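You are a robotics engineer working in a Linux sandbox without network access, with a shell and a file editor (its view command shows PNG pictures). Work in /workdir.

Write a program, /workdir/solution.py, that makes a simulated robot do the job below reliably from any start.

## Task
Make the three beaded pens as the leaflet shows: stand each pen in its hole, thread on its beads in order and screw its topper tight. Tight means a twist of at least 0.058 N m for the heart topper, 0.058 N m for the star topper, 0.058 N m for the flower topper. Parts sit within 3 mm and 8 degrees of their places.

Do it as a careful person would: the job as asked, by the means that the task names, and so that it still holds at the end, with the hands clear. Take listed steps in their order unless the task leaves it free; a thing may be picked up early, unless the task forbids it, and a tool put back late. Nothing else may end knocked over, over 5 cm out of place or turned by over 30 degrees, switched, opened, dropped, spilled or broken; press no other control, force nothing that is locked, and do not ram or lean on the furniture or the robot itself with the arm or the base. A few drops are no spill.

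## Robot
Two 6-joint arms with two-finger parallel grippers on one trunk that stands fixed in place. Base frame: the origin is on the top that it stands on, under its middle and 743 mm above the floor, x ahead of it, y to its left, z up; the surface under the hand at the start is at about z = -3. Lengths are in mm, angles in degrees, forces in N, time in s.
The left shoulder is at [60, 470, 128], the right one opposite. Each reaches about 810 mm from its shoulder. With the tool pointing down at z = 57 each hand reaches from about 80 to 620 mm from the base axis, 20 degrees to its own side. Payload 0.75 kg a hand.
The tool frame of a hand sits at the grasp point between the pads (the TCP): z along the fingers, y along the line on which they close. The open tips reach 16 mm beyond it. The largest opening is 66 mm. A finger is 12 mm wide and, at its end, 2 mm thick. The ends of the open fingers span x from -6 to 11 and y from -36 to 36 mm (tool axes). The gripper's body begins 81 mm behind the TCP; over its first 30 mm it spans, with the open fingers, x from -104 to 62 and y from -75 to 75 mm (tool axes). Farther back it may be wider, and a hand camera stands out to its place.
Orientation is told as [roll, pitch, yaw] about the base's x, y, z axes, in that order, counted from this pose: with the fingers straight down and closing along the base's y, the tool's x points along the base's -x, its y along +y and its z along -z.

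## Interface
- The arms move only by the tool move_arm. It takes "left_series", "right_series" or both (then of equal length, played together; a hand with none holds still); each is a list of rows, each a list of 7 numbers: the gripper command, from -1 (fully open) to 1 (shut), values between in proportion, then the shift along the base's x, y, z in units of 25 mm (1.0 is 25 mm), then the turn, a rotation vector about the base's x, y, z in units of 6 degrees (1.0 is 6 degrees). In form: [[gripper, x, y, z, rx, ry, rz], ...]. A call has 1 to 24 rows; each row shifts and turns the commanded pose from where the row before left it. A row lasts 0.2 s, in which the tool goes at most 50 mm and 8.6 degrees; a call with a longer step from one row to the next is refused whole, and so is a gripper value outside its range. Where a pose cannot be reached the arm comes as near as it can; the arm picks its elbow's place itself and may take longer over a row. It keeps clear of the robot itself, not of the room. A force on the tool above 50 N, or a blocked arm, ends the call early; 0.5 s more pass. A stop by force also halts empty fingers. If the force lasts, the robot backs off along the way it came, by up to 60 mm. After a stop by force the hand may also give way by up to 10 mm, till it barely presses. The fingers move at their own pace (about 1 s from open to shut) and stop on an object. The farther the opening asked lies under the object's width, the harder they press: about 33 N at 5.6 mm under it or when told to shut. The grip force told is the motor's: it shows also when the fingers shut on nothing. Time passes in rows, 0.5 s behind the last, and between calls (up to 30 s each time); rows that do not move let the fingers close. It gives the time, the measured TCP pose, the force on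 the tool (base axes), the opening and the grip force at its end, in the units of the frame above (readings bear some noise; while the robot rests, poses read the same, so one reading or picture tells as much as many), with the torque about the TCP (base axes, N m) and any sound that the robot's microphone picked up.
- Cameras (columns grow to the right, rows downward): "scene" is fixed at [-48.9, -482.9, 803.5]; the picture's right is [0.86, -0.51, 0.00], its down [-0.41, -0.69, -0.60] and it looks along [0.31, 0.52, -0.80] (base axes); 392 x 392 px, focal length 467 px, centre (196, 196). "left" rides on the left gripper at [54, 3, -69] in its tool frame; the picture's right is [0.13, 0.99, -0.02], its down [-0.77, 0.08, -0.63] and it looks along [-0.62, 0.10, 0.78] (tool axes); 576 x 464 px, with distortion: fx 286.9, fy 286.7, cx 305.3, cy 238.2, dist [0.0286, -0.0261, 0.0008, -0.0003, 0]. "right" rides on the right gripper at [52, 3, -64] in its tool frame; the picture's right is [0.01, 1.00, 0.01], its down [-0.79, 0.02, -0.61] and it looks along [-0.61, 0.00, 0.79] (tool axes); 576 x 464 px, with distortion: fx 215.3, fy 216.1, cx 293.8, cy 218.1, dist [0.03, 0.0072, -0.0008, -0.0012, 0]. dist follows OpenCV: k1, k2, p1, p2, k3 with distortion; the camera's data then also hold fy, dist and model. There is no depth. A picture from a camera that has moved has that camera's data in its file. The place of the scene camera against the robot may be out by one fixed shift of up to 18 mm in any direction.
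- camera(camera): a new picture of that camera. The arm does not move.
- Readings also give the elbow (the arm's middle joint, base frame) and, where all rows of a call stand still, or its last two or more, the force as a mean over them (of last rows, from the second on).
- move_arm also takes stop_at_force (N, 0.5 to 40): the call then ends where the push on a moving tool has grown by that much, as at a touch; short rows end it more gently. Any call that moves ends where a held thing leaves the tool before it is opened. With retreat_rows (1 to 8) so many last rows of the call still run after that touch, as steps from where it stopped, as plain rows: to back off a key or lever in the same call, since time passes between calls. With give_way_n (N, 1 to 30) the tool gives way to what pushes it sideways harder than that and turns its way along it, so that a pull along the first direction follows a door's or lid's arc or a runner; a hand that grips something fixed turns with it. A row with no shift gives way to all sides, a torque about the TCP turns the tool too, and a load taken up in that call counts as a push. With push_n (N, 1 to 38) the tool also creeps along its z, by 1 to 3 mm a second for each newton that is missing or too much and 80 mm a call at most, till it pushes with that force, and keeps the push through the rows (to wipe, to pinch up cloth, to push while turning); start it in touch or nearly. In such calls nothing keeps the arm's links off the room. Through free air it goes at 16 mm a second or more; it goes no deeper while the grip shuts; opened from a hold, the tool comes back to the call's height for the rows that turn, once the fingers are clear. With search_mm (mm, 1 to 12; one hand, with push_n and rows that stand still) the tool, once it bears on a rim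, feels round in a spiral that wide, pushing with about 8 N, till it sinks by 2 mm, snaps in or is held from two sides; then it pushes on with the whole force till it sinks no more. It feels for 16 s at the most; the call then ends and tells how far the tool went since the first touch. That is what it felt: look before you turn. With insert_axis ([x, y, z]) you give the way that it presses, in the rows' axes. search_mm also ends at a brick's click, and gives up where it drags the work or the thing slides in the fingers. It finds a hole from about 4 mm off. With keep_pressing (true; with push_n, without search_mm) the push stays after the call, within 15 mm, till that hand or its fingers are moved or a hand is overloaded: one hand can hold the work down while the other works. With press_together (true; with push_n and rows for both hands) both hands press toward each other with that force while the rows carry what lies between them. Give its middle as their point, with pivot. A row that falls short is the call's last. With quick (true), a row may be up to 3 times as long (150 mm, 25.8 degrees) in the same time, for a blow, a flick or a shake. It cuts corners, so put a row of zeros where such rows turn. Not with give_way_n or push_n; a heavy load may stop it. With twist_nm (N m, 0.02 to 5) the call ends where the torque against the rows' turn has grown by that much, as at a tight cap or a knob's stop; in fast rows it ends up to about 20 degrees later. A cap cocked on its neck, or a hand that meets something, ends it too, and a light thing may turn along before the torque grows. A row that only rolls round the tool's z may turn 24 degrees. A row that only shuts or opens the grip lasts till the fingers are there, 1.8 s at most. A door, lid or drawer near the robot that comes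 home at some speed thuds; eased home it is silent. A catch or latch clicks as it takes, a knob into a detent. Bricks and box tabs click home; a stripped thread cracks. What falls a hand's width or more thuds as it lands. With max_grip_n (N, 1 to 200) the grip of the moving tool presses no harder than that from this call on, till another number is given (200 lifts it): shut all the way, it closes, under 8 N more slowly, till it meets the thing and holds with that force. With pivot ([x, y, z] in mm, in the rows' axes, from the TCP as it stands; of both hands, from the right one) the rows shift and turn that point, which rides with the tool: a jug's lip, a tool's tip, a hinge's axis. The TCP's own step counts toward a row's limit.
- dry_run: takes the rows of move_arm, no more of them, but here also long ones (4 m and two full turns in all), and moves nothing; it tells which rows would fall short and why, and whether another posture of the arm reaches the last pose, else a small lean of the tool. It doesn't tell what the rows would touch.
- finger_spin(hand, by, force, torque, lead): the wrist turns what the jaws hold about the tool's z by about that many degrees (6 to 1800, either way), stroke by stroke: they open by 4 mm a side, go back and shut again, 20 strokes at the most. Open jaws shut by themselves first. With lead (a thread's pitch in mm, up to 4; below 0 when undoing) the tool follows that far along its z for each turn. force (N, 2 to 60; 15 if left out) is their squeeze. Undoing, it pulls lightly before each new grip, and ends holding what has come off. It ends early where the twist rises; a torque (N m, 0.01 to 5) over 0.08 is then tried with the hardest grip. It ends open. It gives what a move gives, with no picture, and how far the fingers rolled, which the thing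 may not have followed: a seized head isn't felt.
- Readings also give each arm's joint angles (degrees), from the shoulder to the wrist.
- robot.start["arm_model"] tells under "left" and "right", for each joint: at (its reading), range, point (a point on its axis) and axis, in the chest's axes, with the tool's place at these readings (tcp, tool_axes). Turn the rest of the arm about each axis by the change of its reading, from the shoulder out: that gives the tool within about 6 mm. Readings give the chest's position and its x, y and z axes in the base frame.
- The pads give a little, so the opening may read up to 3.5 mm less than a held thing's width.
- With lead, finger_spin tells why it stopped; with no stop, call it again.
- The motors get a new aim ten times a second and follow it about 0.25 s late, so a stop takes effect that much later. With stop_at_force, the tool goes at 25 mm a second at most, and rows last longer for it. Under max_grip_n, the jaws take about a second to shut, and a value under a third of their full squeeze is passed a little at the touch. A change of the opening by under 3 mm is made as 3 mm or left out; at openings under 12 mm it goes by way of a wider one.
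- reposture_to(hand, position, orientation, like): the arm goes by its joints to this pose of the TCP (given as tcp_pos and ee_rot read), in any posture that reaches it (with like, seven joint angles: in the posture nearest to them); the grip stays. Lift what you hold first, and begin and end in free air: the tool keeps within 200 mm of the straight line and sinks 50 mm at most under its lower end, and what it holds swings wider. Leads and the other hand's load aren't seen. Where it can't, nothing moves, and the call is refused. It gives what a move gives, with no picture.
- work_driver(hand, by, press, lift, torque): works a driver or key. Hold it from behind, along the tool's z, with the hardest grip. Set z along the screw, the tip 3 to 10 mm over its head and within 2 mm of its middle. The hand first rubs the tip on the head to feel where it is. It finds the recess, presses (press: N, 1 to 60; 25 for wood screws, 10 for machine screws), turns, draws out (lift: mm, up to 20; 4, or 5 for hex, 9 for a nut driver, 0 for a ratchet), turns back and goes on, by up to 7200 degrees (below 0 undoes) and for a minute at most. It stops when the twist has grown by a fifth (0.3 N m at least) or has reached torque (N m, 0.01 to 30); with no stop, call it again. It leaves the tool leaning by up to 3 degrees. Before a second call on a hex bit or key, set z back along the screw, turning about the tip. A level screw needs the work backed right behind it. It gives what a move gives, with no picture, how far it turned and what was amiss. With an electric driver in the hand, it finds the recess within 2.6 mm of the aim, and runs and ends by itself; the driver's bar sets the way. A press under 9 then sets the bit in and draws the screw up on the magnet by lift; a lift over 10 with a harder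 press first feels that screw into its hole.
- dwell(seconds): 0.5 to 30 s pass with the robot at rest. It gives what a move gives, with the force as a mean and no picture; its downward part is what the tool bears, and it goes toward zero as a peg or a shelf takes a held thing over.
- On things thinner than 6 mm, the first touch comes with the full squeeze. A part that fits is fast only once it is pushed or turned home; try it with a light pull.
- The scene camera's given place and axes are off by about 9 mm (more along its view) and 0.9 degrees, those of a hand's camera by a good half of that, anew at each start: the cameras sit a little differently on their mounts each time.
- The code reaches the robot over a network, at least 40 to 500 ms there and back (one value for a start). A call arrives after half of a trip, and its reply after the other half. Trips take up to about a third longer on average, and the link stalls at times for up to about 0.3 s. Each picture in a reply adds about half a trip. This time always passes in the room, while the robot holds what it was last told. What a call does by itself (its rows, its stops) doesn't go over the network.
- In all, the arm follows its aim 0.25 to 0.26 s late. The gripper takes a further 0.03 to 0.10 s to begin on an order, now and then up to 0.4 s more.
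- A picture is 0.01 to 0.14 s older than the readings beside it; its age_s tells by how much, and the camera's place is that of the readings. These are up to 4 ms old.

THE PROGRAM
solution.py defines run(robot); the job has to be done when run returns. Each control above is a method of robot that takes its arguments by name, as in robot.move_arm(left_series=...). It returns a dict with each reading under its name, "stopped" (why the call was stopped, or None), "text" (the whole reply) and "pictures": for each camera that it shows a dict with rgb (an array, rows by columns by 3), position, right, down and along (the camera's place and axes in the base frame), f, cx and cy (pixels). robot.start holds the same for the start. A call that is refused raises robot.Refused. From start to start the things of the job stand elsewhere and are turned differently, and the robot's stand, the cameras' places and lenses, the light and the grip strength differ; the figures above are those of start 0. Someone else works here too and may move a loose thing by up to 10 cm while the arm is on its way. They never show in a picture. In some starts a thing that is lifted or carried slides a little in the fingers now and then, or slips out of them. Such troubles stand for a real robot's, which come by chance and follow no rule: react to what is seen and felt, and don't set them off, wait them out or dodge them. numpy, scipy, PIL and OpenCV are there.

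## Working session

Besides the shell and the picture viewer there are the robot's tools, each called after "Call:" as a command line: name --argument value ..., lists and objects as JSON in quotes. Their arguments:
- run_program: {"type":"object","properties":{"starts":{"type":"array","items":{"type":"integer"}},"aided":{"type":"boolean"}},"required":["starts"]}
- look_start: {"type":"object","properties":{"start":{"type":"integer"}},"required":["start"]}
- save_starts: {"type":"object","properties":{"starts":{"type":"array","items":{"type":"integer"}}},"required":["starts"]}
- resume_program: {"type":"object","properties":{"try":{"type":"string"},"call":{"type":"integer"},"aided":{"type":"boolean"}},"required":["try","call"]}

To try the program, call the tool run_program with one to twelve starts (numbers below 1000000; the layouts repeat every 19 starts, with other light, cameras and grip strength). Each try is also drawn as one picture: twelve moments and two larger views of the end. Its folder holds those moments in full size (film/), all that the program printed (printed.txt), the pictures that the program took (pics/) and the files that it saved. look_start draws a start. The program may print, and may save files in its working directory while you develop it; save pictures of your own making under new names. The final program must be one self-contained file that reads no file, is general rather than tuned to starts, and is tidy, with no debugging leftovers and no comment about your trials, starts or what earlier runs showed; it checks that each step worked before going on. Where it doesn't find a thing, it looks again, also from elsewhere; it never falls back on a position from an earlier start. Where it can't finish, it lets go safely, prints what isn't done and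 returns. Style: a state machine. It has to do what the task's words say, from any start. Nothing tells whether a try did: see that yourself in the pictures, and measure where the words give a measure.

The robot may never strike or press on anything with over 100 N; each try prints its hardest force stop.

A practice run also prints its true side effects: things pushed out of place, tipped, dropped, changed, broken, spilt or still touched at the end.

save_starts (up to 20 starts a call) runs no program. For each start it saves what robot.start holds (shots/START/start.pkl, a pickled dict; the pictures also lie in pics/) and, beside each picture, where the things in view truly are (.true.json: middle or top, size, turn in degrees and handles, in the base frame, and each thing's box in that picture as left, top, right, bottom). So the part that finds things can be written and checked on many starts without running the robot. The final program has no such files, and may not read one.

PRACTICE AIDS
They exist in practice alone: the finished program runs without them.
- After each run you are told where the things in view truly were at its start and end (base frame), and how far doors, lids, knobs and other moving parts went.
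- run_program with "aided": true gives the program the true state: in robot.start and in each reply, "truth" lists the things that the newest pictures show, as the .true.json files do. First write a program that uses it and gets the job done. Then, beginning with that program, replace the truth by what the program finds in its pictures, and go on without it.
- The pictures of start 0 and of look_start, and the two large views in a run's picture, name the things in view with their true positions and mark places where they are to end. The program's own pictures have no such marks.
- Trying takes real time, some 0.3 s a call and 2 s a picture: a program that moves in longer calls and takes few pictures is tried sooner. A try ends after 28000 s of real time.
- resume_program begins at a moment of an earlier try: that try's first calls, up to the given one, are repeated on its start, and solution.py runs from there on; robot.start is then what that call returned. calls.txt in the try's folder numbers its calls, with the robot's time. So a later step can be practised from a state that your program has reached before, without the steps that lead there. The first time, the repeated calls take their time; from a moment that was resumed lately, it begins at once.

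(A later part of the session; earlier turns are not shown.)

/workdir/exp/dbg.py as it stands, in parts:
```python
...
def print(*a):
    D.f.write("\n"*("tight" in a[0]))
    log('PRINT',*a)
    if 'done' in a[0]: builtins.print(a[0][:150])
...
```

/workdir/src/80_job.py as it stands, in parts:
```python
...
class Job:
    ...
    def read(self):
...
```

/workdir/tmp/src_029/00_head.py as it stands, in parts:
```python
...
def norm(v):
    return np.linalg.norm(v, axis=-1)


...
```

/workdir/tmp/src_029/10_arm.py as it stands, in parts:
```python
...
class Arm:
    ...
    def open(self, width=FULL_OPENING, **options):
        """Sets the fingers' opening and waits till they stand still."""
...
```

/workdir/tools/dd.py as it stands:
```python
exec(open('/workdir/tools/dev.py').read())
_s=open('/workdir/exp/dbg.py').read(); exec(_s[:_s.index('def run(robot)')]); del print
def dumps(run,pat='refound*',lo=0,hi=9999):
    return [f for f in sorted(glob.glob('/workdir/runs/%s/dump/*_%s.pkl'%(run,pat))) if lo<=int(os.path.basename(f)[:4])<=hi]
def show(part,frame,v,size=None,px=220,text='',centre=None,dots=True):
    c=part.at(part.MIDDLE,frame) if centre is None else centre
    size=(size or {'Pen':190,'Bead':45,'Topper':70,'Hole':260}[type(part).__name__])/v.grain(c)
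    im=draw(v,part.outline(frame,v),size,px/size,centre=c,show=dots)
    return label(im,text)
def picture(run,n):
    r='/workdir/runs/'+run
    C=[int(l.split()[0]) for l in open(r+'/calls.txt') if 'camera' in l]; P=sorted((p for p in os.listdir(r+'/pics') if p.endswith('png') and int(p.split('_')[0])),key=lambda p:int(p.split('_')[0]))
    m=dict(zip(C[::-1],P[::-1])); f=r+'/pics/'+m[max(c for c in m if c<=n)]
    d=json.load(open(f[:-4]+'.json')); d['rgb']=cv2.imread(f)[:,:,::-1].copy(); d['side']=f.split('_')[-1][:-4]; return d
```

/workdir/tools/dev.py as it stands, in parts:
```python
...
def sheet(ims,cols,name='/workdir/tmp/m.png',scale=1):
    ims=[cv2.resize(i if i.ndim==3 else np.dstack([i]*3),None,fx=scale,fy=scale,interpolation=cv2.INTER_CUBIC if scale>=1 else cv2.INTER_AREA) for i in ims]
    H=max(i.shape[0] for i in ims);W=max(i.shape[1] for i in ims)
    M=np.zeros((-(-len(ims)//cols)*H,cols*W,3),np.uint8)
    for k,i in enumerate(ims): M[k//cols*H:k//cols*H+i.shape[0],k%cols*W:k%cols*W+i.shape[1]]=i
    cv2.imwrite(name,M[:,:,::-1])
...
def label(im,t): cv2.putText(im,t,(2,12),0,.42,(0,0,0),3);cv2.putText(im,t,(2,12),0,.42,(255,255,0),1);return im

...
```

Call:
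run_program --starts '[100,101,102,103,104,105,106,107,108,109]'

```text
start 100: the program ran to its end; ended at 2148 s after 1003 calls; force stops 0; side effects: none; picture: runs/034_start100/film.png
truly, at the start (base frame, mm): pink pen middle [303.0, 277.0, 18.0], turned -85.0 degrees; white bead middle [374.0, -265.0, 1.0], turned 176.0 degrees; red bead middle [470.0, -162.0, 13.0], turned 64.0 degrees; pink bead middle [164.0, -3.0, 1.0], turned 1.0 degrees; purple pen middle [308.0, 223.0, 18.0], turned -85.0 degrees; blue bead middle [214.0, -42.0, 1.0], turned 77.0 degrees; white bead middle [408.0, -55.0, 13.0], turned 1.0 degrees; purple bead middle [293.0, -208.0, 13.0], turned -2.0 degrees; teal pen middle [298.0, 332.0, 18.0], turned -85.0 degrees; yellow bead middle [424.0, 15.0, 13.0], turned -148.0 degrees; teal bead middle [235.0, -166.0, 1.0], turned -170.0 degrees; white bead middle [299.0, -114.0, 13.0], turned 141.0 degrees; heart topper middle [284.0, 70.0, 10.0], turned 26.0 degrees; star topper middle [233.0, 155.0, 10.0], turned -161.0 degrees; flower topper middle [145.0, -32.0, -2.0], turned 31.0 degrees; pen stand middle [350.0, 69.0, 25.0], turned -85.0 degrees
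truly, at the end (base frame, mm): pink pen middle [339.0, 147.0, 83.0], turned 106.0 degrees; white bead middle [349.0, 4.0, 140.0], turned 76.0 degrees; red bead middle [334.0, 148.0, 123.0], turned -22.0 degrees; purple pen middle [346.0, 77.0, 83.0], turned 149.0 degrees; blue bead middle [345.0, 77.0, 104.0], turned 146.0 degrees; white bead middle [334.0, 149.0, 103.0], turned -80.0 degrees; purple bead middle [345.0, 78.0, 140.0], turned -118.0 degrees; teal pen middle [351.0, 5.0, 83.0], turned -145.0 degrees; yellow bead middle [351.0, 5.0, 104.0], turned -156.0 degrees; teal bead middle [350.0, 5.0, 122.0], turned -141.0 degrees; white bead middle [345.0, 78.0, 122.0], turned -171.0 degrees; heart topper middle [284.0, 72.0, 10.0], turned 26.0 degrees; star topper middle [345.0, 79.0, 168.0], turned -85.0 degrees; flower topper middle [349.0, 4.0, 168.0], turned -83.0 degrees; blue towel middle [472.0, -409.0, 16.0], its own corners [[384.0, -365.0, -6.0], [463.0, -503.0, -6.0], [415.0, -501.0, 29.0], [568.0, -273.0, -6.0]], 25% lying open; pen stand middle [347.0, 76.0, 25.0], turned -85.0 degrees
locate: the teal bead has to be looked for anew
fit: the robot stopped: stopped in row 8 (left hand): the held thing left the tool; the commanded pose is now the measured one
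check: the pink bead is not in its place
seek: the robot refused reposture_to: it found no way there; nothing moved
locate: the robot refused reposture_to: it found no way there; nothing moved
locate: the robot refused reposture_to: it found no way there; nothing moved
locate: the robot refused reposture_to: it found no way there; nothing moved
locate: the robot refused reposture_to: it found no way there; nothing moved
locate: the robot refused reposture_to: it found no way there; nothing moved
locate: the robot refused reposture_to: it found no way there; nothing moved
locate: the robot refused reposture_to: it found no way there; nothing moved
locate: the robot refused reposture_to: it found no way there; nothing moved
locate: the robot refused reposture_to: it found no way there; nothing moved
locate: the robot refused reposture_to: it found no way there; nothing moved
locate: the robot refused reposture_to: it found no way there; nothing moved
the flower topper is tight at 0.11 N m
the star topper is tight at 0.10 N m
not done: fit the pink bead, fit the heart topper, tighten the heart topper, turn the heart topper to the front

start 101: the program ran to its end; ended at 2091 s after 955 calls; force stops 0; side effects: none; picture: runs/034_start101/film.png
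truly, at the start (base frame, mm): pink pen middle [300.0, 229.0, 18.0], turned -88.0 degrees; white bead middle [184.0, -141.0, 1.0], turned -29.0 degrees; red bead middle [398.0, -255.0, 13.0], turned 42.0 degrees; pink bead middle [318.0, -158.0, 13.0], turned -174.0 degrees; teal pen middle [298.0, 283.0, 18.0], turned -88.0 degrees; blue bead middle [166.0, -210.0, 1.0], turned -15.0 degrees; white bead middle [358.0, -202.0, 13.0], turned -154.0 degrees; teal bead middle [178.0, -78.0, 1.0], turned -21.0 degrees; purple pen middle [302.0, 176.0, 18.0], turned -88.0 degrees; yellow bead middle [462.0, -58.0, 1.0], turned 80.0 degrees; purple bead middle [206.0, -40.0, 1.0], turned 9.0 degrees; white bead middle [204.0, -248.0, 1.0], turned 159.0 degrees; heart topper middle [282.0, -93.0, 10.0], turned -91.0 degrees; star topper middle [169.0, 133.0, -2.0], turned 141.0 degrees; flower topper middle [120.0, 7.0, -2.0], turned -44.0 degrees; pen stand middle [333.0, 22.0, 26.0], turned -88.0 degrees
truly, at the end (base frame, mm): pink pen middle [329.0, 90.0, 82.0], turned 84.0 degrees; white bead middle [330.0, 90.0, 103.0], turned -42.0 degrees; red bead middle [330.0, 90.0, 121.0], turned -141.0 degrees; pink bead middle [330.0, 90.0, 139.0], turned 91.0 degrees; teal pen middle [330.0, 22.0, 82.0], turned 37.0 degrees; blue bead middle [329.0, 23.0, 102.0], turned -98.0 degrees; white bead middle [329.0, 23.0, 121.0], turned -178.0 degrees; teal bead middle [328.0, 23.0, 139.0], turned -83.0 degrees; purple pen middle [337.0, -48.0, 82.0], turned 174.0 degrees; yellow bead middle [338.0, -48.0, 103.0], turned 52.0 degrees; purple bead middle [339.0, -48.0, 121.0], turned -23.0 degrees; white bead middle [339.0, -49.0, 139.0], turned 69.0 degrees; heart topper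 middle [331.0, 91.0, 165.0], turned -89.0 degrees; star topper middle [327.0, 23.0, 166.0], turned 95.0 degrees; flower topper middle [340.0, -49.0, 166.0], turned -87.0 degrees; blue towel middle [426.0, -463.0, 17.0], its own corners [[341.0, -414.0, -5.0], [411.0, -556.0, -5.0], [363.0, -551.0, 30.0], [530.0, -333.0, -5.0]], 25% lying open
locate: the blue bead has to be looked for anew
the flower topper is tight at 0.11 N m
the star topper is tight at 0.11 N m
the heart topper is tight at 0.10 N m
all three pens are done

start 102: the program ran to its end; ended at 1915 s after 981 calls; force stops 0; side effects: none; picture: runs/034_start102/film.png
truly, at the start (base frame, mm): pink pen middle [237.0, 187.0, 25.0], turned -85.0 degrees; white bead middle [229.0, -146.0, 20.0], turned 63.0 degrees; red bead middle [421.0, -311.0, 8.0], turned -8.0 degrees; pink bead middle [114.0, -144.0, 8.0], turned -68.0 degrees; teal pen middle [233.0, 240.0, 25.0], turned -85.0 degrees; blue bead middle [174.0, -253.0, 8.0], turned -159.0 degrees; white bead middle [445.0, -150.0, 8.0], turned -166.0 degrees; teal bead middle [299.0, -350.0, 8.0], turned -19.0 degrees; purple pen middle [242.0, 133.0, 25.0], turned -85.0 degrees; yellow bead middle [382.0, -178.0, 20.0], turned -97.0 degrees; purple bead middle [280.0, -309.0, 20.0], turned -100.0 degrees; white bead middle [141.0, -190.0, 8.0], turned 89.0 degrees; heart topper middle [164.0, -67.0, 12.0], turned -104.0 degrees; star topper middle [212.0, 35.0, 17.0], turned 177.0 degrees; flower topper middle [199.0, -34.0, 30.0], turned 14.0 degrees; pen stand middle [281.0, -18.0, 33.0], turned -85.0 degrees
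truly, at the end (base frame, mm): pink pen middle [274.0, 48.0, 89.0], turned 131.0 degrees; white bead middle [274.0, 48.0, 109.0], turned 95.0 degrees; red bead middle [274.0, 47.0, 127.0], turned 101.0 degrees; pink bead middle [274.0, 47.0, 145.0], turned -6.0 degrees; teal pen middle [277.0, -20.0, 89.0], turned 174.0 degrees; blue bead middle [276.0, -20.0, 109.0], turned -49.0 degrees; white bead middle [276.0, -21.0, 127.0], turned -58.0 degrees; teal bead middle [275.0, -21.0, 145.0], turned 73.0 degrees; purple pen middle [284.0, -89.0, 89.0], turned 59.0 degrees; yellow bead middle [283.0, -89.0, 109.0], turned -118.0 degrees; purple bead middle [283.0, -90.0, 127.0], turned -137.0 degrees; white bead middle [283.0, -91.0, 145.0], turned 1.0 degrees; heart topper middle [274.0, 46.0, 171.0], turned 95.0 degrees; star topper middle [274.0, -21.0, 172.0], turned -85.0 degrees; flower topper middle [283.0, -92.0, 172.0], turned 96.0 degrees; blue towel middle [399.0, -497.0, 24.0], its own corners [[312.0, -452.0, 2.0], [389.0, -590.0, 2.0], [341.0, -588.0, 37.0], [496.0, -362.0, 2.0]], 25% lying open
the flower topper is tight at 0.10 N m
the star topper is tight at 0.10 N m
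the heart topper is tight at 0.11 N m
all three pens are done

start 103: the program ran to its end; ended at 2242 s after 1060 calls; force stops 0; side effects: none; picture: runs/034_start103/film.png
truly, at the start (base frame, mm): pink pen middle [295.0, 208.0, 22.0], turned -89.0 degrees; white bead middle [145.0, -68.0, 4.0], turned -57.0 degrees; red bead middle [503.0, -285.0, 5.0], turned -91.0 degrees; pink bead middle [188.0, -211.0, 4.0], turned 1.0 degrees; teal pen middle [295.0, 265.0, 22.0], turned -89.0 degrees; blue bead middle [218.0, -257.0, 17.0], turned 28.0 degrees; white bead middle [460.0, -5.0, 4.0], turned 156.0 degrees; teal bead middle [327.0, -272.0, 17.0], turned 137.0 degrees; purple pen middle [296.0, 150.0, 22.0], turned -89.0 degrees; yellow bead middle [415.0, -196.0, 17.0], turned -89.0 degrees; purple bead middle [194.0, -127.0, 4.0], turned 0.0 degrees; white bead middle [188.0, -46.0, 4.0], turned -109.0 degrees; heart topper middle [265.0, -220.0, 14.0], turned -169.0 degrees; star topper middle [106.0, 66.0, 1.0], turned 28.0 degrees; flower topper middle [252.0, -123.0, 14.0], turned 139.0 degrees; pen stand middle [326.0, -14.0, 30.0], turned -89.0 degrees
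truly, at the end (base frame, mm): pink pen middle [327.0, 58.0, 91.0], turned 78.0 degrees; white bead middle [331.0, -93.0, 151.0], turned -88.0 degrees; red bead middle [325.0, 58.0, 132.0], turned 79.0 degrees; pink bead middle [325.0, 59.0, 151.0], turned -156.0 degrees; teal pen middle [328.0, -17.0, 91.0], turned 167.0 degrees; blue bead middle [328.0, -17.0, 112.0], turned -145.0 degrees; white bead middle [326.0, 59.0, 112.0], turned 71.0 degrees; teal bead middle [327.0, -18.0, 151.0], turned 12.0 degrees; purple pen middle [330.0, -90.0, 91.0], turned -144.0 degrees; yellow bead middle [330.0, -91.0, 112.0], turned -45.0 degrees; purple bead middle [330.0, -92.0, 131.0], turned 40.0 degrees; white bead middle [328.0, -18.0, 132.0], turned 117.0 degrees; heart topper middle [324.0, 58.0, 179.0], turned -90.0 degrees; star topper middle [327.0, -20.0, 180.0], turned 91.0 degrees; flower topper middle [331.0, -93.0, 180.0], turned -91.0 degrees; blue towel middle [410.0, -501.0, 19.0], its own corners [[326.0, -450.0, -3.0], [393.0, -593.0, -3.0], [346.0, -587.0, 32.0], [516.0, -373.0, -3.0]], 25% lying open
the flower topper is tight at 0.13 N m
the star topper is tight at 0.14 N m
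the heart topper is tight at 0.11 N m
all three pens are done

start 104: the program ran to its end; ended at 2656 s after 1084 calls; force stops 0; side effects: none; picture: runs/034_start104/film.png
truly, at the start (base frame, mm): pink pen middle [284.0, 238.0, 18.0], turned -89.0 degrees; red bead middle [429.0, -258.0, 13.0], turned -42.0 degrees; pink bead middle [326.0, -279.0, 1.0], turned -129.0 degrees; teal pen middle [283.0, 292.0, 18.0], turned -89.0 degrees; blue bead middle [287.0, -191.0, 13.0], turned 129.0 degrees; white bead middle [427.0, -109.0, 13.0], turned 137.0 degrees; purple pen middle [286.0, 184.0, 18.0], turned -89.0 degrees; yellow bead middle [422.0, 116.0, 13.0], turned -14.0 degrees; purple bead middle [242.0, -32.0, 14.0], turned -96.0 degrees; heart topper middle [234.0, -77.0, 10.0], turned -77.0 degrees; flower topper middle [106.0, 9.0, -2.0], turned -13.0 degrees; pen stand middle [317.0, 29.0, 25.0], turned -89.0 degrees; pen kit board middle [317.0, 29.0, 4.0], turned -89.0 degrees; leaflet middle [589.0, 57.0, 117.0], turned -91.0 degrees; blue towel middle [409.0, -456.0, 17.0], its own corners [[325.0, -406.0, -5.0], [394.0, -549.0, -5.0], [346.0, -544.0, 30.0], [513.0, -326.0, -5.0]], 25% lying open
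truly, at the end (base frame, mm): pink pen middle [289.0, 103.0, 82.0], turned -157.0 degrees; white bead middle [289.0, 103.0, 103.0], turned -7.0 degrees; red bead middle [289.0, 103.0, 121.0], turned -52.0 degrees; pink bead middle [290.0, 102.0, 139.0], turned -58.0 degrees; teal pen middle [293.0, 35.0, 82.0], turned -103.0 degrees; blue bead middle [294.0, 35.0, 103.0], turned 158.0 degrees; white bead middle [408.0, -106.0, 13.0], turned 136.0 degrees; teal bead middle [295.0, 35.0, 139.0], turned 37.0 degrees; purple pen middle [296.0, -34.0, 82.0], turned -99.0 degrees; yellow bead middle [298.0, -34.0, 103.0], turned -60.0 degrees; purple bead middle [218.0, -26.0, 17.0], turned -100.0 degrees; white bead middle [294.0, 35.0, 121.0], turned 72.0 degrees; heart topper middle [290.0, 103.0, 166.0], turned -90.0 degrees; star topper middle [296.0, 36.0, 167.0], turned -85.0 degrees; flower topper middle [106.0, 9.0, -2.0], turned -13.0 degrees; blue towel middle [409.0, -456.0, 17.0], its own corners [[325.0, -406.0, -5.0], [394.0, -549.0, -5.0], [346.0, -544.0, 30.0], [513.0, -326.0, -5.0]], 25% lying open
take: the purple bead does not come free
take: the robot stopped: stopped in row 16 (left hand): the held thing left the tool; the commanded pose is now the measured one
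locate: the purple bead has to be looked for anew
take: the robot stopped: stopped in row 11 (left hand): the held thing left the tool; the commanded pose is now the measured one
take: the robot stopped: stopped in row 5 (right hand): the held thing left the tool; the commanded pose is now the measured one
take: the fingers do not get down to the purple bead
take: the robot stopped: stopped in row 1 (right hand): the held thing left the tool; the commanded pose is now the measured one
take: the purple bead does not come free
locate: the purple bead has to be looked for anew
seek: the purple bead is nowhere to be seen
locate: the white bead has to be looked for anew
fit: the teal pen is not where it was
locate: the red bead has to be looked for anew
take: the fingers do not get down to the teal bead
the star topper is tight at 0.13 N m
the heart topper is tight at 0.11 N m
not done: fit the purple bead, fit the white bead, fit the flower topper, tighten the flower topper, turn the flower topper to the front

start 105: the program ran to its end; ended at 2273 s after 1043 calls; force stops 0; side effects: none; picture: runs/034_start105/film.png
truly, at the start (base frame, mm): pink pen middle [330.0, 246.0, 22.0], turned -92.0 degrees; white bead middle [240.0, -238.0, 17.0], turned 31.0 degrees; red bead middle [480.0, -253.0, 5.0], turned -85.0 degrees; pink bead middle [219.0, 3.0, 4.0], turned -84.0 degrees; teal pen middle [331.0, 300.0, 22.0], turned -92.0 degrees; blue bead middle [202.0, -101.0, 4.0], turned -137.0 degrees; white bead middle [441.0, 82.0, 17.0], turned -117.0 degrees; teal bead middle [347.0, -206.0, 17.0], turned -178.0 degrees; purple pen middle [328.0, 192.0, 22.0], turned -92.0 degrees; yellow bead middle [451.0, -89.0, 17.0], turned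 -116.0 degrees; purple bead middle [203.0, -162.0, 4.0], turned 164.0 degrees; white bead middle [321.0, -149.0, 17.0], turned -97.0 degrees; heart topper middle [342.0, -108.0, 14.0], turned -124.0 degrees; star topper middle [167.0, 134.0, 1.0], turned 77.0 degrees; flower topper middle [127.0, 39.0, 1.0], turned 66.0 degrees; pen stand middle [351.0, 34.0, 29.0], turned -92.0 degrees
truly, at the end (base frame, mm): white bead middle [339.0, -38.0, 144.0], turned 43.0 degrees; red bead middle [344.0, 99.0, 125.0], turned 89.0 degrees; pink bead middle [344.0, 99.0, 144.0], turned -177.0 degrees; teal pen middle [345.0, 30.0, 86.0], turned 123.0 degrees; blue bead middle [346.0, 30.0, 107.0], turned -120.0 degrees; white bead middle [344.0, 99.0, 107.0], turned 144.0 degrees; teal bead middle [347.0, 30.0, 144.0], turned 133.0 degrees; purple pen middle [341.0, -38.0, 86.0], turned -105.0 degrees; yellow bead middle [340.0, -38.0, 107.0], turned -116.0 degrees; purple bead middle [340.0, -38.0, 125.0], turned -158.0 degrees; white bead middle [346.0, 30.0, 125.0], turned -87.0 degrees; heart topper middle [344.0, 98.0, 170.0], turned -93.0 degrees; star topper middle [348.0, 30.0, 171.0], turned 91.0 degrees; flower topper middle [338.0, -37.0, 171.0], turned 91.0 degrees; blue towel middle [417.0, -455.0, 20.0], its own corners [[335.0, -401.0, -2.0], [397.0, -547.0, -2.0], [349.0, -539.0, 33.0], [528.0, -331.0, -2.0]], 25% lying open; teal t-shirt middle [444.0, 542.0, 30.0], its own corners (two of the hem, then the upper outer ends) [[364.0, 549.0, -3.0], [440.0, 565.0, -4.0], [458.0, 443.0, -4.0], [386.0, 617.0, -2.0]], the middle of its top edge [535.0, 487.0, -3.0], 17% lying open
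the flower topper is tight at 0.10 N m
the star topper is tight at 0.10 N m
the heart topper is tight at 0.11 N m
all three pens are done

start 106: the program ran to its end; ended at 1968 s after 1014 calls; force stops 0; side effects: none; picture: runs/034_start106/film.png
truly, at the start (base frame, mm): pink pen middle [317.0, 186.0, 20.0], turned -88.0 degrees; white bead middle [299.0, -200.0, 15.0], turned 3.0 degrees; red bead middle [448.0, -249.0, 15.0], turned -75.0 degrees; pink bead middle [201.0, -193.0, 3.0], turned 106.0 degrees; purple pen middle [318.0, 132.0, 20.0], turned -89.0 degrees; blue bead middle [197.0, -109.0, 3.0], turned 164.0 degrees; white bead middle [479.0, -1.0, 3.0], turned 31.0 degrees; purple bead middle [349.0, -343.0, 3.0], turned -77.0 degrees; teal pen middle [316.0, 237.0, 20.0], turned -89.0 degrees; yellow bead middle [420.0, -42.0, 15.0], turned -172.0 degrees; teal bead middle [225.0, -229.0, 3.0], turned 4.0 degrees; white bead middle [339.0, -260.0, 15.0], turned -141.0 degrees; heart topper middle [268.0, -120.0, 12.0], turned 57.0 degrees; star topper middle [89.0, 76.0, 0.0], turned 72.0 degrees; flower topper middle [273.0, -60.0, 12.0], turned -94.0 degrees; pen stand middle [349.0, -16.0, 27.0], turned -89.0 degrees
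truly, at the end (base frame, mm): pink pen middle [350.0, 53.0, 82.0], turned 68.0 degrees; white bead middle [348.0, -16.0, 119.0], turned -22.0 degrees; red bead middle [351.0, 54.0, 119.0], turned -31.0 degrees; pink bead middle [351.0, 54.0, 137.0], turned 74.0 degrees; purple pen middle [349.0, -15.0, 82.0], turned 112.0 degrees; blue bead middle [348.0, -15.0, 102.0], turned 98.0 degrees; white bead middle [350.0, 54.0, 102.0], turned -150.0 degrees; purple bead middle [347.0, -16.0, 137.0], turned -76.0 degrees; teal pen middle [352.0, -83.0, 82.0], turned -45.0 degrees; yellow bead middle [352.0, -83.0, 102.0], turned -89.0 degrees; teal bead middle [353.0, -84.0, 119.0], turned 80.0 degrees; white bead middle [353.0, -85.0, 137.0], turned -29.0 degrees; heart topper middle [351.0, 55.0, 162.0], turned -88.0 degrees; star topper middle [347.0, -16.0, 163.0], turned -89.0 degrees; flower topper middle [353.0, -85.0, 163.0], turned 91.0 degrees; blue towel middle [440.0, -501.0, 19.0], its own corners [[356.0, -451.0, -3.0], [425.0, -594.0, -3.0], [377.0, -589.0, 32.0], [544.0, -371.0, -3.0]], 25% lying open
the flower topper is tight at 0.12 N m
the star topper is tight at 0.11 N m
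the heart topper is tight at 0.12 N m
all three pens are done

start 107: the program ran to its end; ended at 2013 s after 994 calls; force stops 0; side effects: none; picture: runs/034_start107/film.png
truly, at the start (base frame, mm): pink pen middle [281.0, 217.0, 19.0], turned -88.0 degrees; white bead middle [238.0, -96.0, 15.0], turned -64.0 degrees; red bead middle [363.0, -290.0, 3.0], turned 26.0 degrees; pink bead middle [153.0, -142.0, 3.0], turned 42.0 degrees; purple pen middle [282.0, 165.0, 19.0], turned -88.0 degrees; blue bead middle [252.0, -159.0, 15.0], turned -96.0 degrees; white bead middle [443.0, -218.0, 3.0], turned -21.0 degrees; purple bead middle [166.0, -255.0, 3.0], turned -81.0 degrees; teal pen middle [279.0, 268.0, 19.0], turned -88.0 degrees; yellow bead middle [407.0, -112.0, 15.0], turned -69.0 degrees; teal bead middle [145.0, -112.0, 3.0], turned -127.0 degrees; white bead middle [266.0, -226.0, 15.0], turned 179.0 degrees; heart topper middle [221.0, -25.0, 12.0], turned -176.0 degrees; star topper middle [157.0, 126.0, 0.0], turned -139.0 degrees; flower topper middle [123.0, -16.0, 0.0], turned 105.0 degrees; pen stand middle [312.0, 18.0, 26.0], turned -88.0 degrees
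truly, at the end (base frame, mm): pink pen middle [309.0, 82.0, 81.0], turned 113.0 degrees; white bead middle [308.0, 82.0, 100.0], turned -47.0 degrees; red bead middle [308.0, 82.0, 117.0], turned -127.0 degrees; pink bead middle [307.0, 82.0, 135.0], turned 85.0 degrees; purple pen middle [311.0, 16.0, 81.0], turned 172.0 degrees; blue bead middle [310.0, 15.0, 100.0], turned 166.0 degrees; white bead middle [317.0, -51.0, 135.0], turned -1.0 degrees; purple bead middle [309.0, 15.0, 135.0], turned 87.0 degrees; teal pen middle [315.0, -51.0, 81.0], turned -126.0 degrees; yellow bead middle [316.0, -50.0, 100.0], turned 47.0 degrees; teal bead middle [316.0, -51.0, 117.0], turned -1.0 degrees; white bead middle [310.0, 15.0, 117.0], turned 92.0 degrees; heart topper middle [307.0, 82.0, 160.0], turned -89.0 degrees; star topper middle [308.0, 14.0, 161.0], turned -88.0 degrees; flower topper middle [317.0, -52.0, 161.0], turned -87.0 degrees; teal t-shirt middle [378.0, 530.0, 29.0], its own corners (two of the hem, then the upper outer ends) [[297.0, 532.0, -4.0], [372.0, 553.0, -5.0], [397.0, 432.0, -5.0], [315.0, 601.0, -3.0]], the middle of its top edge [471.0, 480.0, -4.0], 17% lying open
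the flower topper is tight at 0.11 N m
the star topper is tight at 0.13 N m
the heart topper is tight at 0.10 N m
all three pens are done

start 108: the program ran to its end; ended at 1998 s after 998 calls; force stops 0; side effects: none; picture: runs/034_start108/film.png
truly, at the start (base frame, mm): pink pen middle [301.0, 97.0, 19.0], turned -89.0 degrees; white bead middle [182.0, -347.0, 4.0], turned -160.0 degrees; red bead middle [457.0, -361.0, 4.0], turned -95.0 degrees; pink bead middle [193.0, -108.0, 4.0], turned 0.0 degrees; purple pen middle [302.0, 47.0, 19.0], turned -89.0 degrees; blue bead middle [185.0, -208.0, 4.0], turned 1.0 degrees; white bead middle [409.0, -44.0, 15.0], turned 66.0 degrees; purple bead middle [156.0, -113.0, 4.0], turned 169.0 degrees; teal pen middle [300.0, 147.0, 19.0], turned -89.0 degrees; yellow bead middle [453.0, -178.0, 4.0], turned 93.0 degrees; teal bead middle [200.0, -274.0, 4.0], turned 7.0 degrees; white bead middle [297.0, -278.0, 15.0], turned 36.0 degrees; heart topper middle [137.0, -143.0, 1.0], turned -2.0 degrees; star topper middle [158.0, 47.0, 1.0], turned 135.0 degrees; flower topper middle [262.0, -115.0, 12.0], turned 170.0 degrees; pen stand middle [331.0, -95.0, 26.0], turned -89.0 degrees
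truly, at the end (base frame, mm): pink pen middle [329.0, -27.0, 79.0], turned 60.0 degrees; white bead middle [331.0, -153.0, 131.0], turned 151.0 degrees; red bead middle [329.0, -26.0, 114.0], turned -97.0 degrees; pink bead middle [329.0, -26.0, 131.0], turned -63.0 degrees; purple pen middle [331.0, -90.0, 79.0], turned 80.0 degrees; blue bead middle [331.0, -90.0, 97.0], turned -70.0 degrees; white bead middle [329.0, -26.0, 97.0], turned 23.0 degrees; purple bead middle [330.0, -88.0, 131.0], turned 105.0 degrees; teal pen middle [332.0, -154.0, 79.0], turned 29.0 degrees; yellow bead middle [332.0, -154.0, 97.0], turned 156.0 degrees; teal bead middle [331.0, -153.0, 114.0], turned 165.0 degrees; white bead middle [330.0, -89.0, 114.0], turned -19.0 degrees; heart topper middle [328.0, -25.0, 155.0], turned 90.0 degrees; star topper middle [329.0, -88.0, 156.0], turned 90.0 degrees; flower topper middle [331.0, -152.0, 156.0], turned 92.0 degrees; blue towel middle [422.0, -580.0, 20.0], its own corners [[337.0, -530.0, -2.0], [406.0, -673.0, -2.0], [359.0, -668.0, 33.0], [526.0, -451.0, -2.0]], 25% lying open
the flower topper is tight at 0.12 N m
the star topper is tight at 0.12 N m
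the heart topper is tight at 0.12 N m
all three pens are done

start 109: the program ran to its end; ended at 2258 s after 998 calls; force stops 0; side effects: none; picture: runs/034_start109/film.png
truly, at the start (base frame, mm): pink pen middle [283.0, 235.0, 23.0], turned -94.0 degrees; white bead middle [110.0, -85.0, 7.0], turned -139.0 degrees; red bead middle [412.0, -225.0, 7.0], turned 122.0 degrees; pink bead middle [148.0, -142.0, 7.0], turned 33.0 degrees; teal pen middle [286.0, 286.0, 23.0], turned -94.0 degrees; blue bead middle [195.0, 23.0, 18.0], turned 46.0 degrees; white bead middle [354.0, -185.0, 18.0], turned 60.0 degrees; teal bead middle [281.0, -298.0, 7.0], turned 138.0 degrees; purple pen middle [280.0, 184.0, 23.0], turned -94.0 degrees; yellow bead middle [417.0, 34.0, 7.0], turned 99.0 degrees; purple bead middle [156.0, -193.0, 7.0], turned 29.0 degrees; white bead middle [190.0, -168.0, 18.0], turned -113.0 degrees; heart topper middle [272.0, -180.0, 15.0], turned -82.0 degrees; star topper middle [80.0, 148.0, 4.0], turned -62.0 degrees; flower topper middle [118.0, -31.0, 4.0], turned 121.0 degrees; pen stand middle [296.0, 36.0, 30.0], turned -94.0 degrees
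truly, at the end (base frame, mm): pink pen middle [300.0, 105.0, 84.0], turned 21.0 degrees; white bead middle [300.0, 106.0, 103.0], turned -177.0 degrees; red bead middle [301.0, 106.0, 120.0], turned 55.0 degrees; pink bead middle [301.0, 107.0, 137.0], turned -13.0 degrees; teal pen middle [295.0, 39.0, 84.0], turned 115.0 degrees; blue bead middle [294.0, 39.0, 103.0], turned 55.0 degrees; white bead middle [293.0, 40.0, 120.0], turned 62.0 degrees; teal bead middle [293.0, 40.0, 137.0], turned -124.0 degrees; purple pen middle [293.0, -26.0, 84.0], turned 154.0 degrees; yellow bead middle [292.0, -25.0, 103.0], turned -81.0 degrees; purple bead middle [292.0, -25.0, 120.0], turned 97.0 degrees; white bead middle [292.0, -24.0, 137.0], turned -83.0 degrees; heart topper middle [301.0, 107.0, 162.0], turned 86.0 degrees; star topper middle [293.0, 40.0, 163.0], turned 88.0 degrees; flower topper middle [292.0, -23.0, 163.0], turned -92.0 degrees; blue towel middle [344.0, -456.0, 23.0], its own corners [[265.0, -399.0, 1.0], [321.0, -547.0, 1.0], [274.0, -537.0, 36.0], [460.0, -336.0, 1.0]], 25% lying open
the flower topper is tight at 0.13 N m
the star topper is tight at 0.12 N m
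the heart topper is tight at 0.17 N m
all three pens are done
```

```bash
cd /workdir && head -3 runs/034_start100/calls.txt | cut -c1-250; grep -n -i -E "reposture|refus|stop" runs/034_start100/calls.txt | cut -c1-260 | head -40; ls runs/034_start100
```

```text
1 1.4 s reposture_to
2 3.3 s reposture_to
3 5.5 s move_arm
1:1 1.4 s reposture_to
2:2 3.3 s reposture_to
606:606 1265.2 s reposture_to
610:610 1271.8 s reposture_to
684:684 1467.1 s reposture_to
calls.txt
film
film.png
pics
printed.txt
solution.py
```

View /workdir/runs/034_start100/film.png

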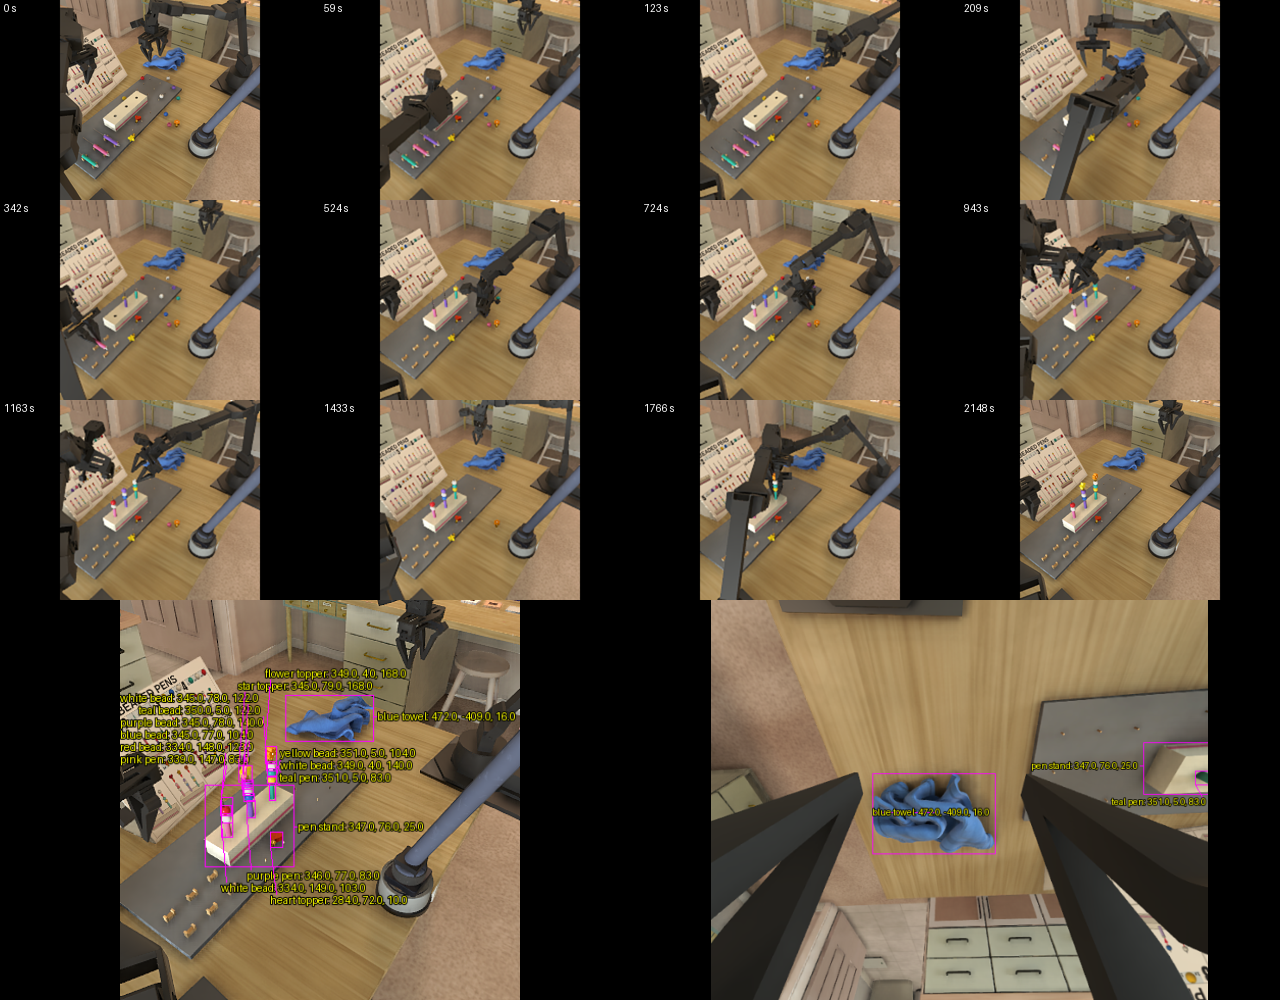

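```bash
cd /workdir && sed -n 585,690p runs/034_start100/calls.txt | awk '{printf "%s:%s(%d) ", $1, substr($4,1,4), $2}'; echo; python3 - <<'E'
exec(open('/workdir/tools/dd.py').read())
r='034_start100'
C=[int(l.split()[0]) for l in open('runs/'+r+'/calls.txt') if 'camera' in l]
ims=[]
for c in C:
    if 590<c<690:
        d=picture(r,c); print(c,d['side'],np.round(d['position']),np.round(d['along'],2))
        ims.append(label(d['rgb'][::-1,::-1].copy(),str(c)))
sheet(ims[-12:],4,scale=.6)
E
```

```text
585:move(1229) 586:move(1230) 587:move(1232) 588:move(1234) 589:move(1236) 590:move(1238) 591:move(1240) 592:move(1242) 593:move(1244) 594:move(1246) 595:came(1246) 596:came(1246) 597:move(1250) 598:move(1252) 599:came(1253) 600:came(1253) 601:move(1256) 602:move(1257) 603:move(1259) 604:move(1261) 605:move(1264) 606:repo(1265) 607:move(1266) 608:came(1267) 609:move(1270) 610:repo(1271) 611:came(1272) 612:move(1277) 613:move(1282) 614:came(1282) 615:move(1287) 616:move(1291) 617:came(1291) 618:move(1296) 619:move(1299) 620:came(1299) 621:move(1304) 622:move(1308) 623:came(1308) 624:move(1311) 625:came(1311) 626:move(1315) 627:came(1315) 628:move(1318) 629:came(1319) 630:move(1322) 631:came(1322) 632:move(1326) 633:came(1326) 634:move(1330) 635:came(1330) 636:move(1333) 637:came(1333) 638:move(1337) 639:came(1337) 640:move(1341) 641:came(1341) 642:move(1346) 643:came(1346) 644:move(1351) 645:move(1356) 646:came(1356) 647:move(1360) 648:came(1360) 649:move(1363) 650:came(1364) 651:move(1368) 652:came(1368) 653:move(1374) 654:move(1379) 655:came(1380) 656:move(1383) 657:came(1384) 658:move(1389) 659:came(1390) 660:move(1395) 661:move(1400) 662:move(1404) 663:move(1409) 664:move(1413) 665:move(1415) 666:move(1417) 667:move(1420) 668:move(1422) 669:move(1425) 670:move(1427)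 671:move(1430) 672:move(1432) 673:move(1435) 674:move(1437) 675:move(1440) 676:move(1445) 677:came(1445) 678:move(1448) 679:move(1452) 680:came(1452) 681:move(1457) 682:move(1461) 683:move(1465) 684:repo(1467) 685:move(1468) 686:move(1473) 687:came(1473) 688:move(1475) 689:move(1477) 690:move(1480) 
595 left [303. 184. 232.] [ 0.5 -0.6 -0.6]
596 right [336. -68. 273.] [ 0.   1.  -0.2]
599 left [306. 171. 239.] [ 0.5 -0.4 -0.8]
600 right [336. -68. 273.] [ 0.   1.  -0.2]
608 left [280. 256. 209.] [ 0.6 -0.8 -0.3]
611 right [264.  18. 221.] [ 0.5  0.9 -0.1]
614 left [464. 208. 211.] [-0.8 -0.6 -0.2]
617 left [260. 195. 286.] [-0.1 -0.1 -1. ]
620 left [481. 204. 120.] [-0.6 -0.8 -0.2]
623 left [309. 281. 147.] [ 0.5 -0.7 -0.5]
625 left [328. 267. 249.] [ 0.4 -0.7 -0.6]
627 right [247. -83. 297.] [ 0.5  0.5 -0.7]
629 left [267. 330. 248.] [ 0.6 -0.5 -0.7]
631 left [176. 358. 249.] [ 0.7 -0.3 -0.7]
633 right [148. -80. 242.] [ 0.   0.7 -0.7]
635 right [ 246. -213.  254.] [ 0.4  0.6 -0.7]
637 left [118. 426. 236.] [ 0.7 -0.2 -0.7]
639 right [  62. -226.  211.] [ 0.   0.8 -0.5]
641 right [ 178. -282.  254.] [ 0.5  0.5 -0.7]
643 left [511. 392. 238.] [ 0.7 -0.2 -0.7]
646 left [ 86.  73. 252.] [-0.1  0.  -1. ]
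648 right [  81. -286.  242.] [ 0.   0.7 -0.7]
650 right [ 121. -368.  242.] [ 0.4  0.6 -0.7]
652 right [ 420. -318.  242.] [ 0.6  0.3 -0.7]
655 left [ 11. 455. 235.] [-0.5 -0.5 -0.7]
657 left [-102.  345.  143.] [-0. -0. -1.]
659 left [-11. 288. 104.] [-0.6  0.7 -0.2]
677 right [ 114. -137.  118.] [ 0.2  0.7 -0.7]
680 right [244.  10. 118.] [-0.6 -0.4 -0.7]
687 right [168. -83. 116.] [-0.3  0.5 -0.8]
```

View /workdir/tmp/m.png

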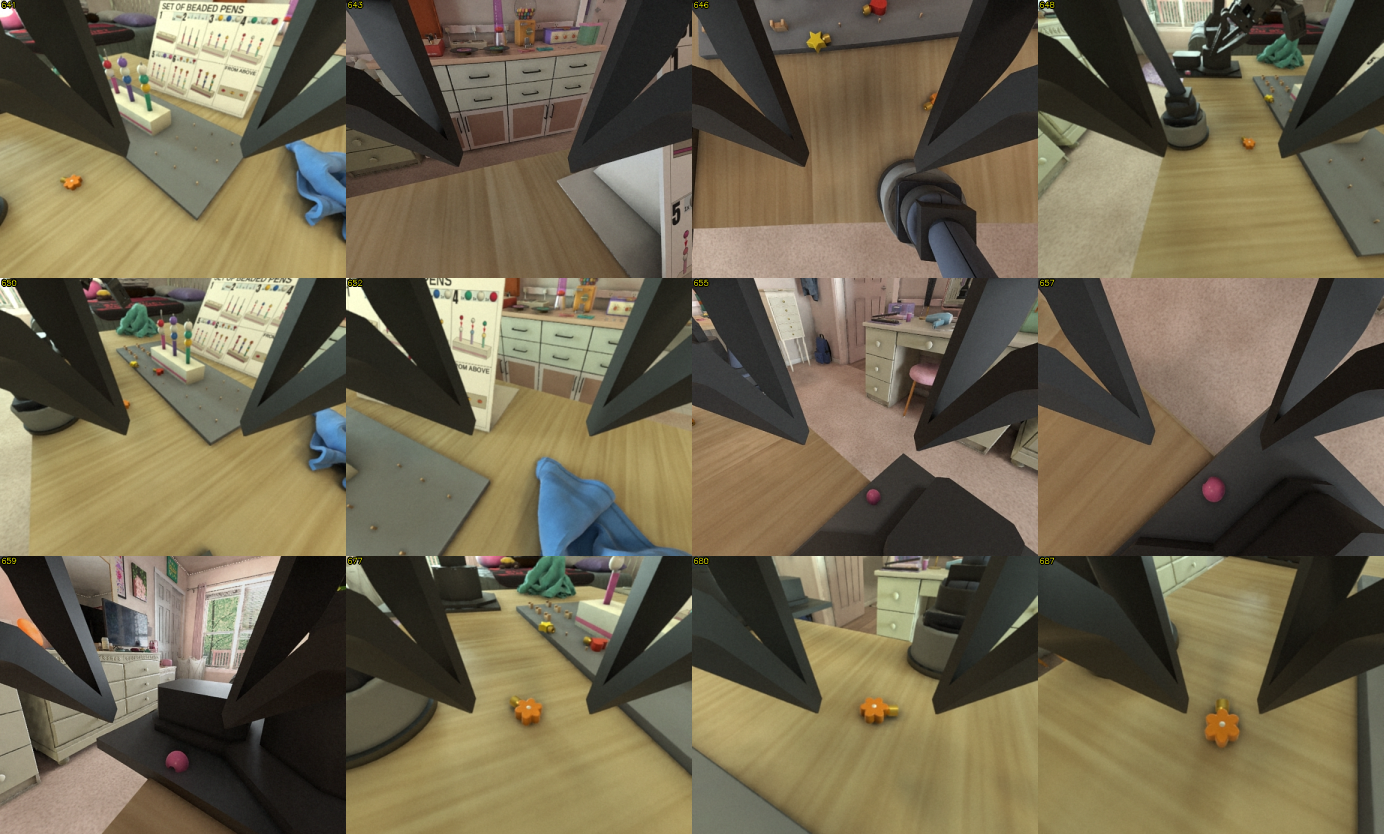

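```bash
cd /workdir && python3 - <<'E'
exec(open('/workdir/tools/dd.py').read())
r='034_start100'
C=[int(l.split()[0]) for l in open('runs/'+r+'/calls.txt') if 'camera' in l]
ims=[]
for c in C:
    if 572<c<612:
        d=picture(r,c); print(c,d['side'],np.round(d['position']),np.round(d['along'],2))
        ims.append(label(d['rgb'][::-1,::-1][150:400,160:420].copy(),str(c)))
sheet(ims[-12:],4,scale=1.3)
E
```

```text
583 left [303. 186. 247.] [ 0.5 -0.6 -0.6]
584 right [336. -68. 273.] [ 0.   1.  -0.2]
595 left [303. 184. 232.] [ 0.5 -0.6 -0.6]
596 right [336. -68. 273.] [ 0.   1.  -0.2]
599 left [306. 171. 239.] [ 0.5 -0.4 -0.8]
600 right [336. -68. 273.] [ 0.   1.  -0.2]
608 left [280. 256. 209.] [ 0.6 -0.8 -0.3]
611 right [264.  18. 221.] [ 0.5  0.9 -0.1]
```

View /workdir/tmp/m.png

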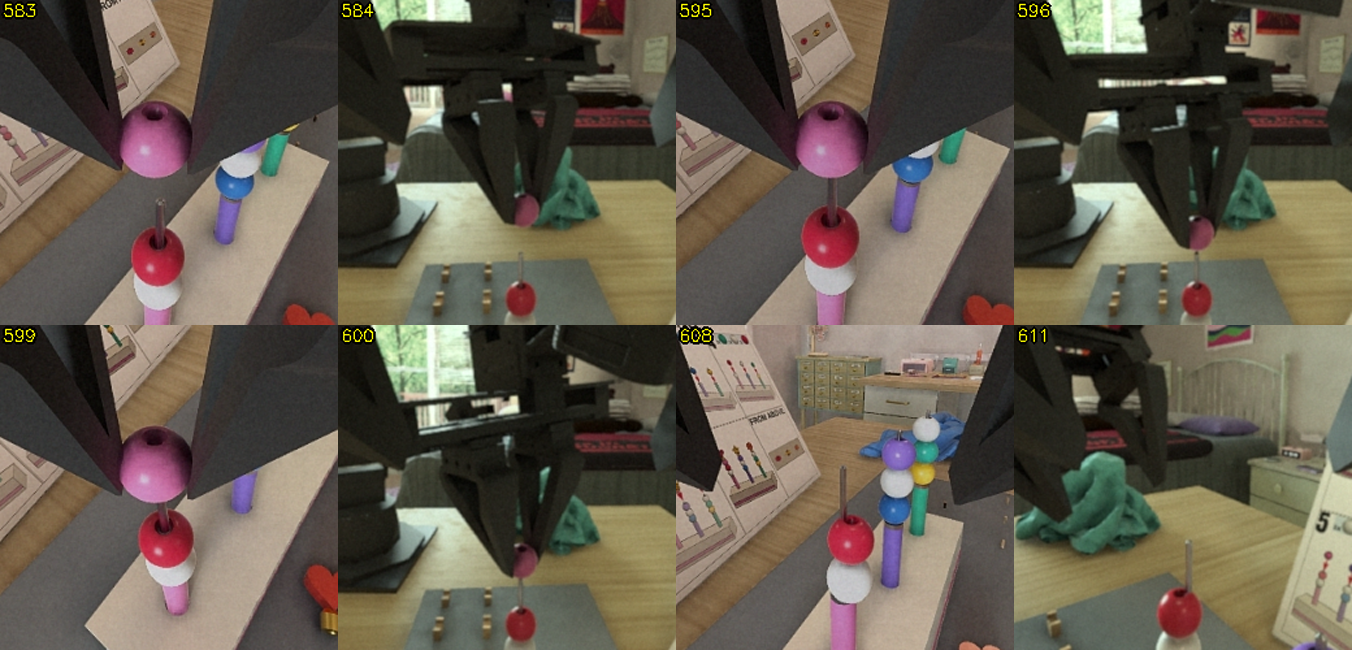

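```bash
cd /workdir && python3 - <<'E'
exec(open('/workdir/tools/dd.py').read())
r='034_start104'
C=[int(l.split()[0]) for l in open('runs/'+r+'/calls.txt') if 'camera' in l]
ims=[]
for c in C:
    d=picture(r,c) if 280<c<560 else None
    if not d: continue
    p=np.array([235,-30,14.])-d['position']; z=p@d['along']
    if z<40 or norm(p)>200: continue
    u=d['cx']+d['f']*(p@d['right'])/z; v=d['cy']+d['f']*(p@d['down'])/z
    if not(70<u<500 and 70<v<394): continue
    u,v=int(u),int(v)
    ims.append(label(d['rgb'][v-70:v+70,u-70:u+70][::-1,::-1].copy(),str(c)))
sheet(ims[:24],6,scale=1.6)
E
```

```text
(no output)
```

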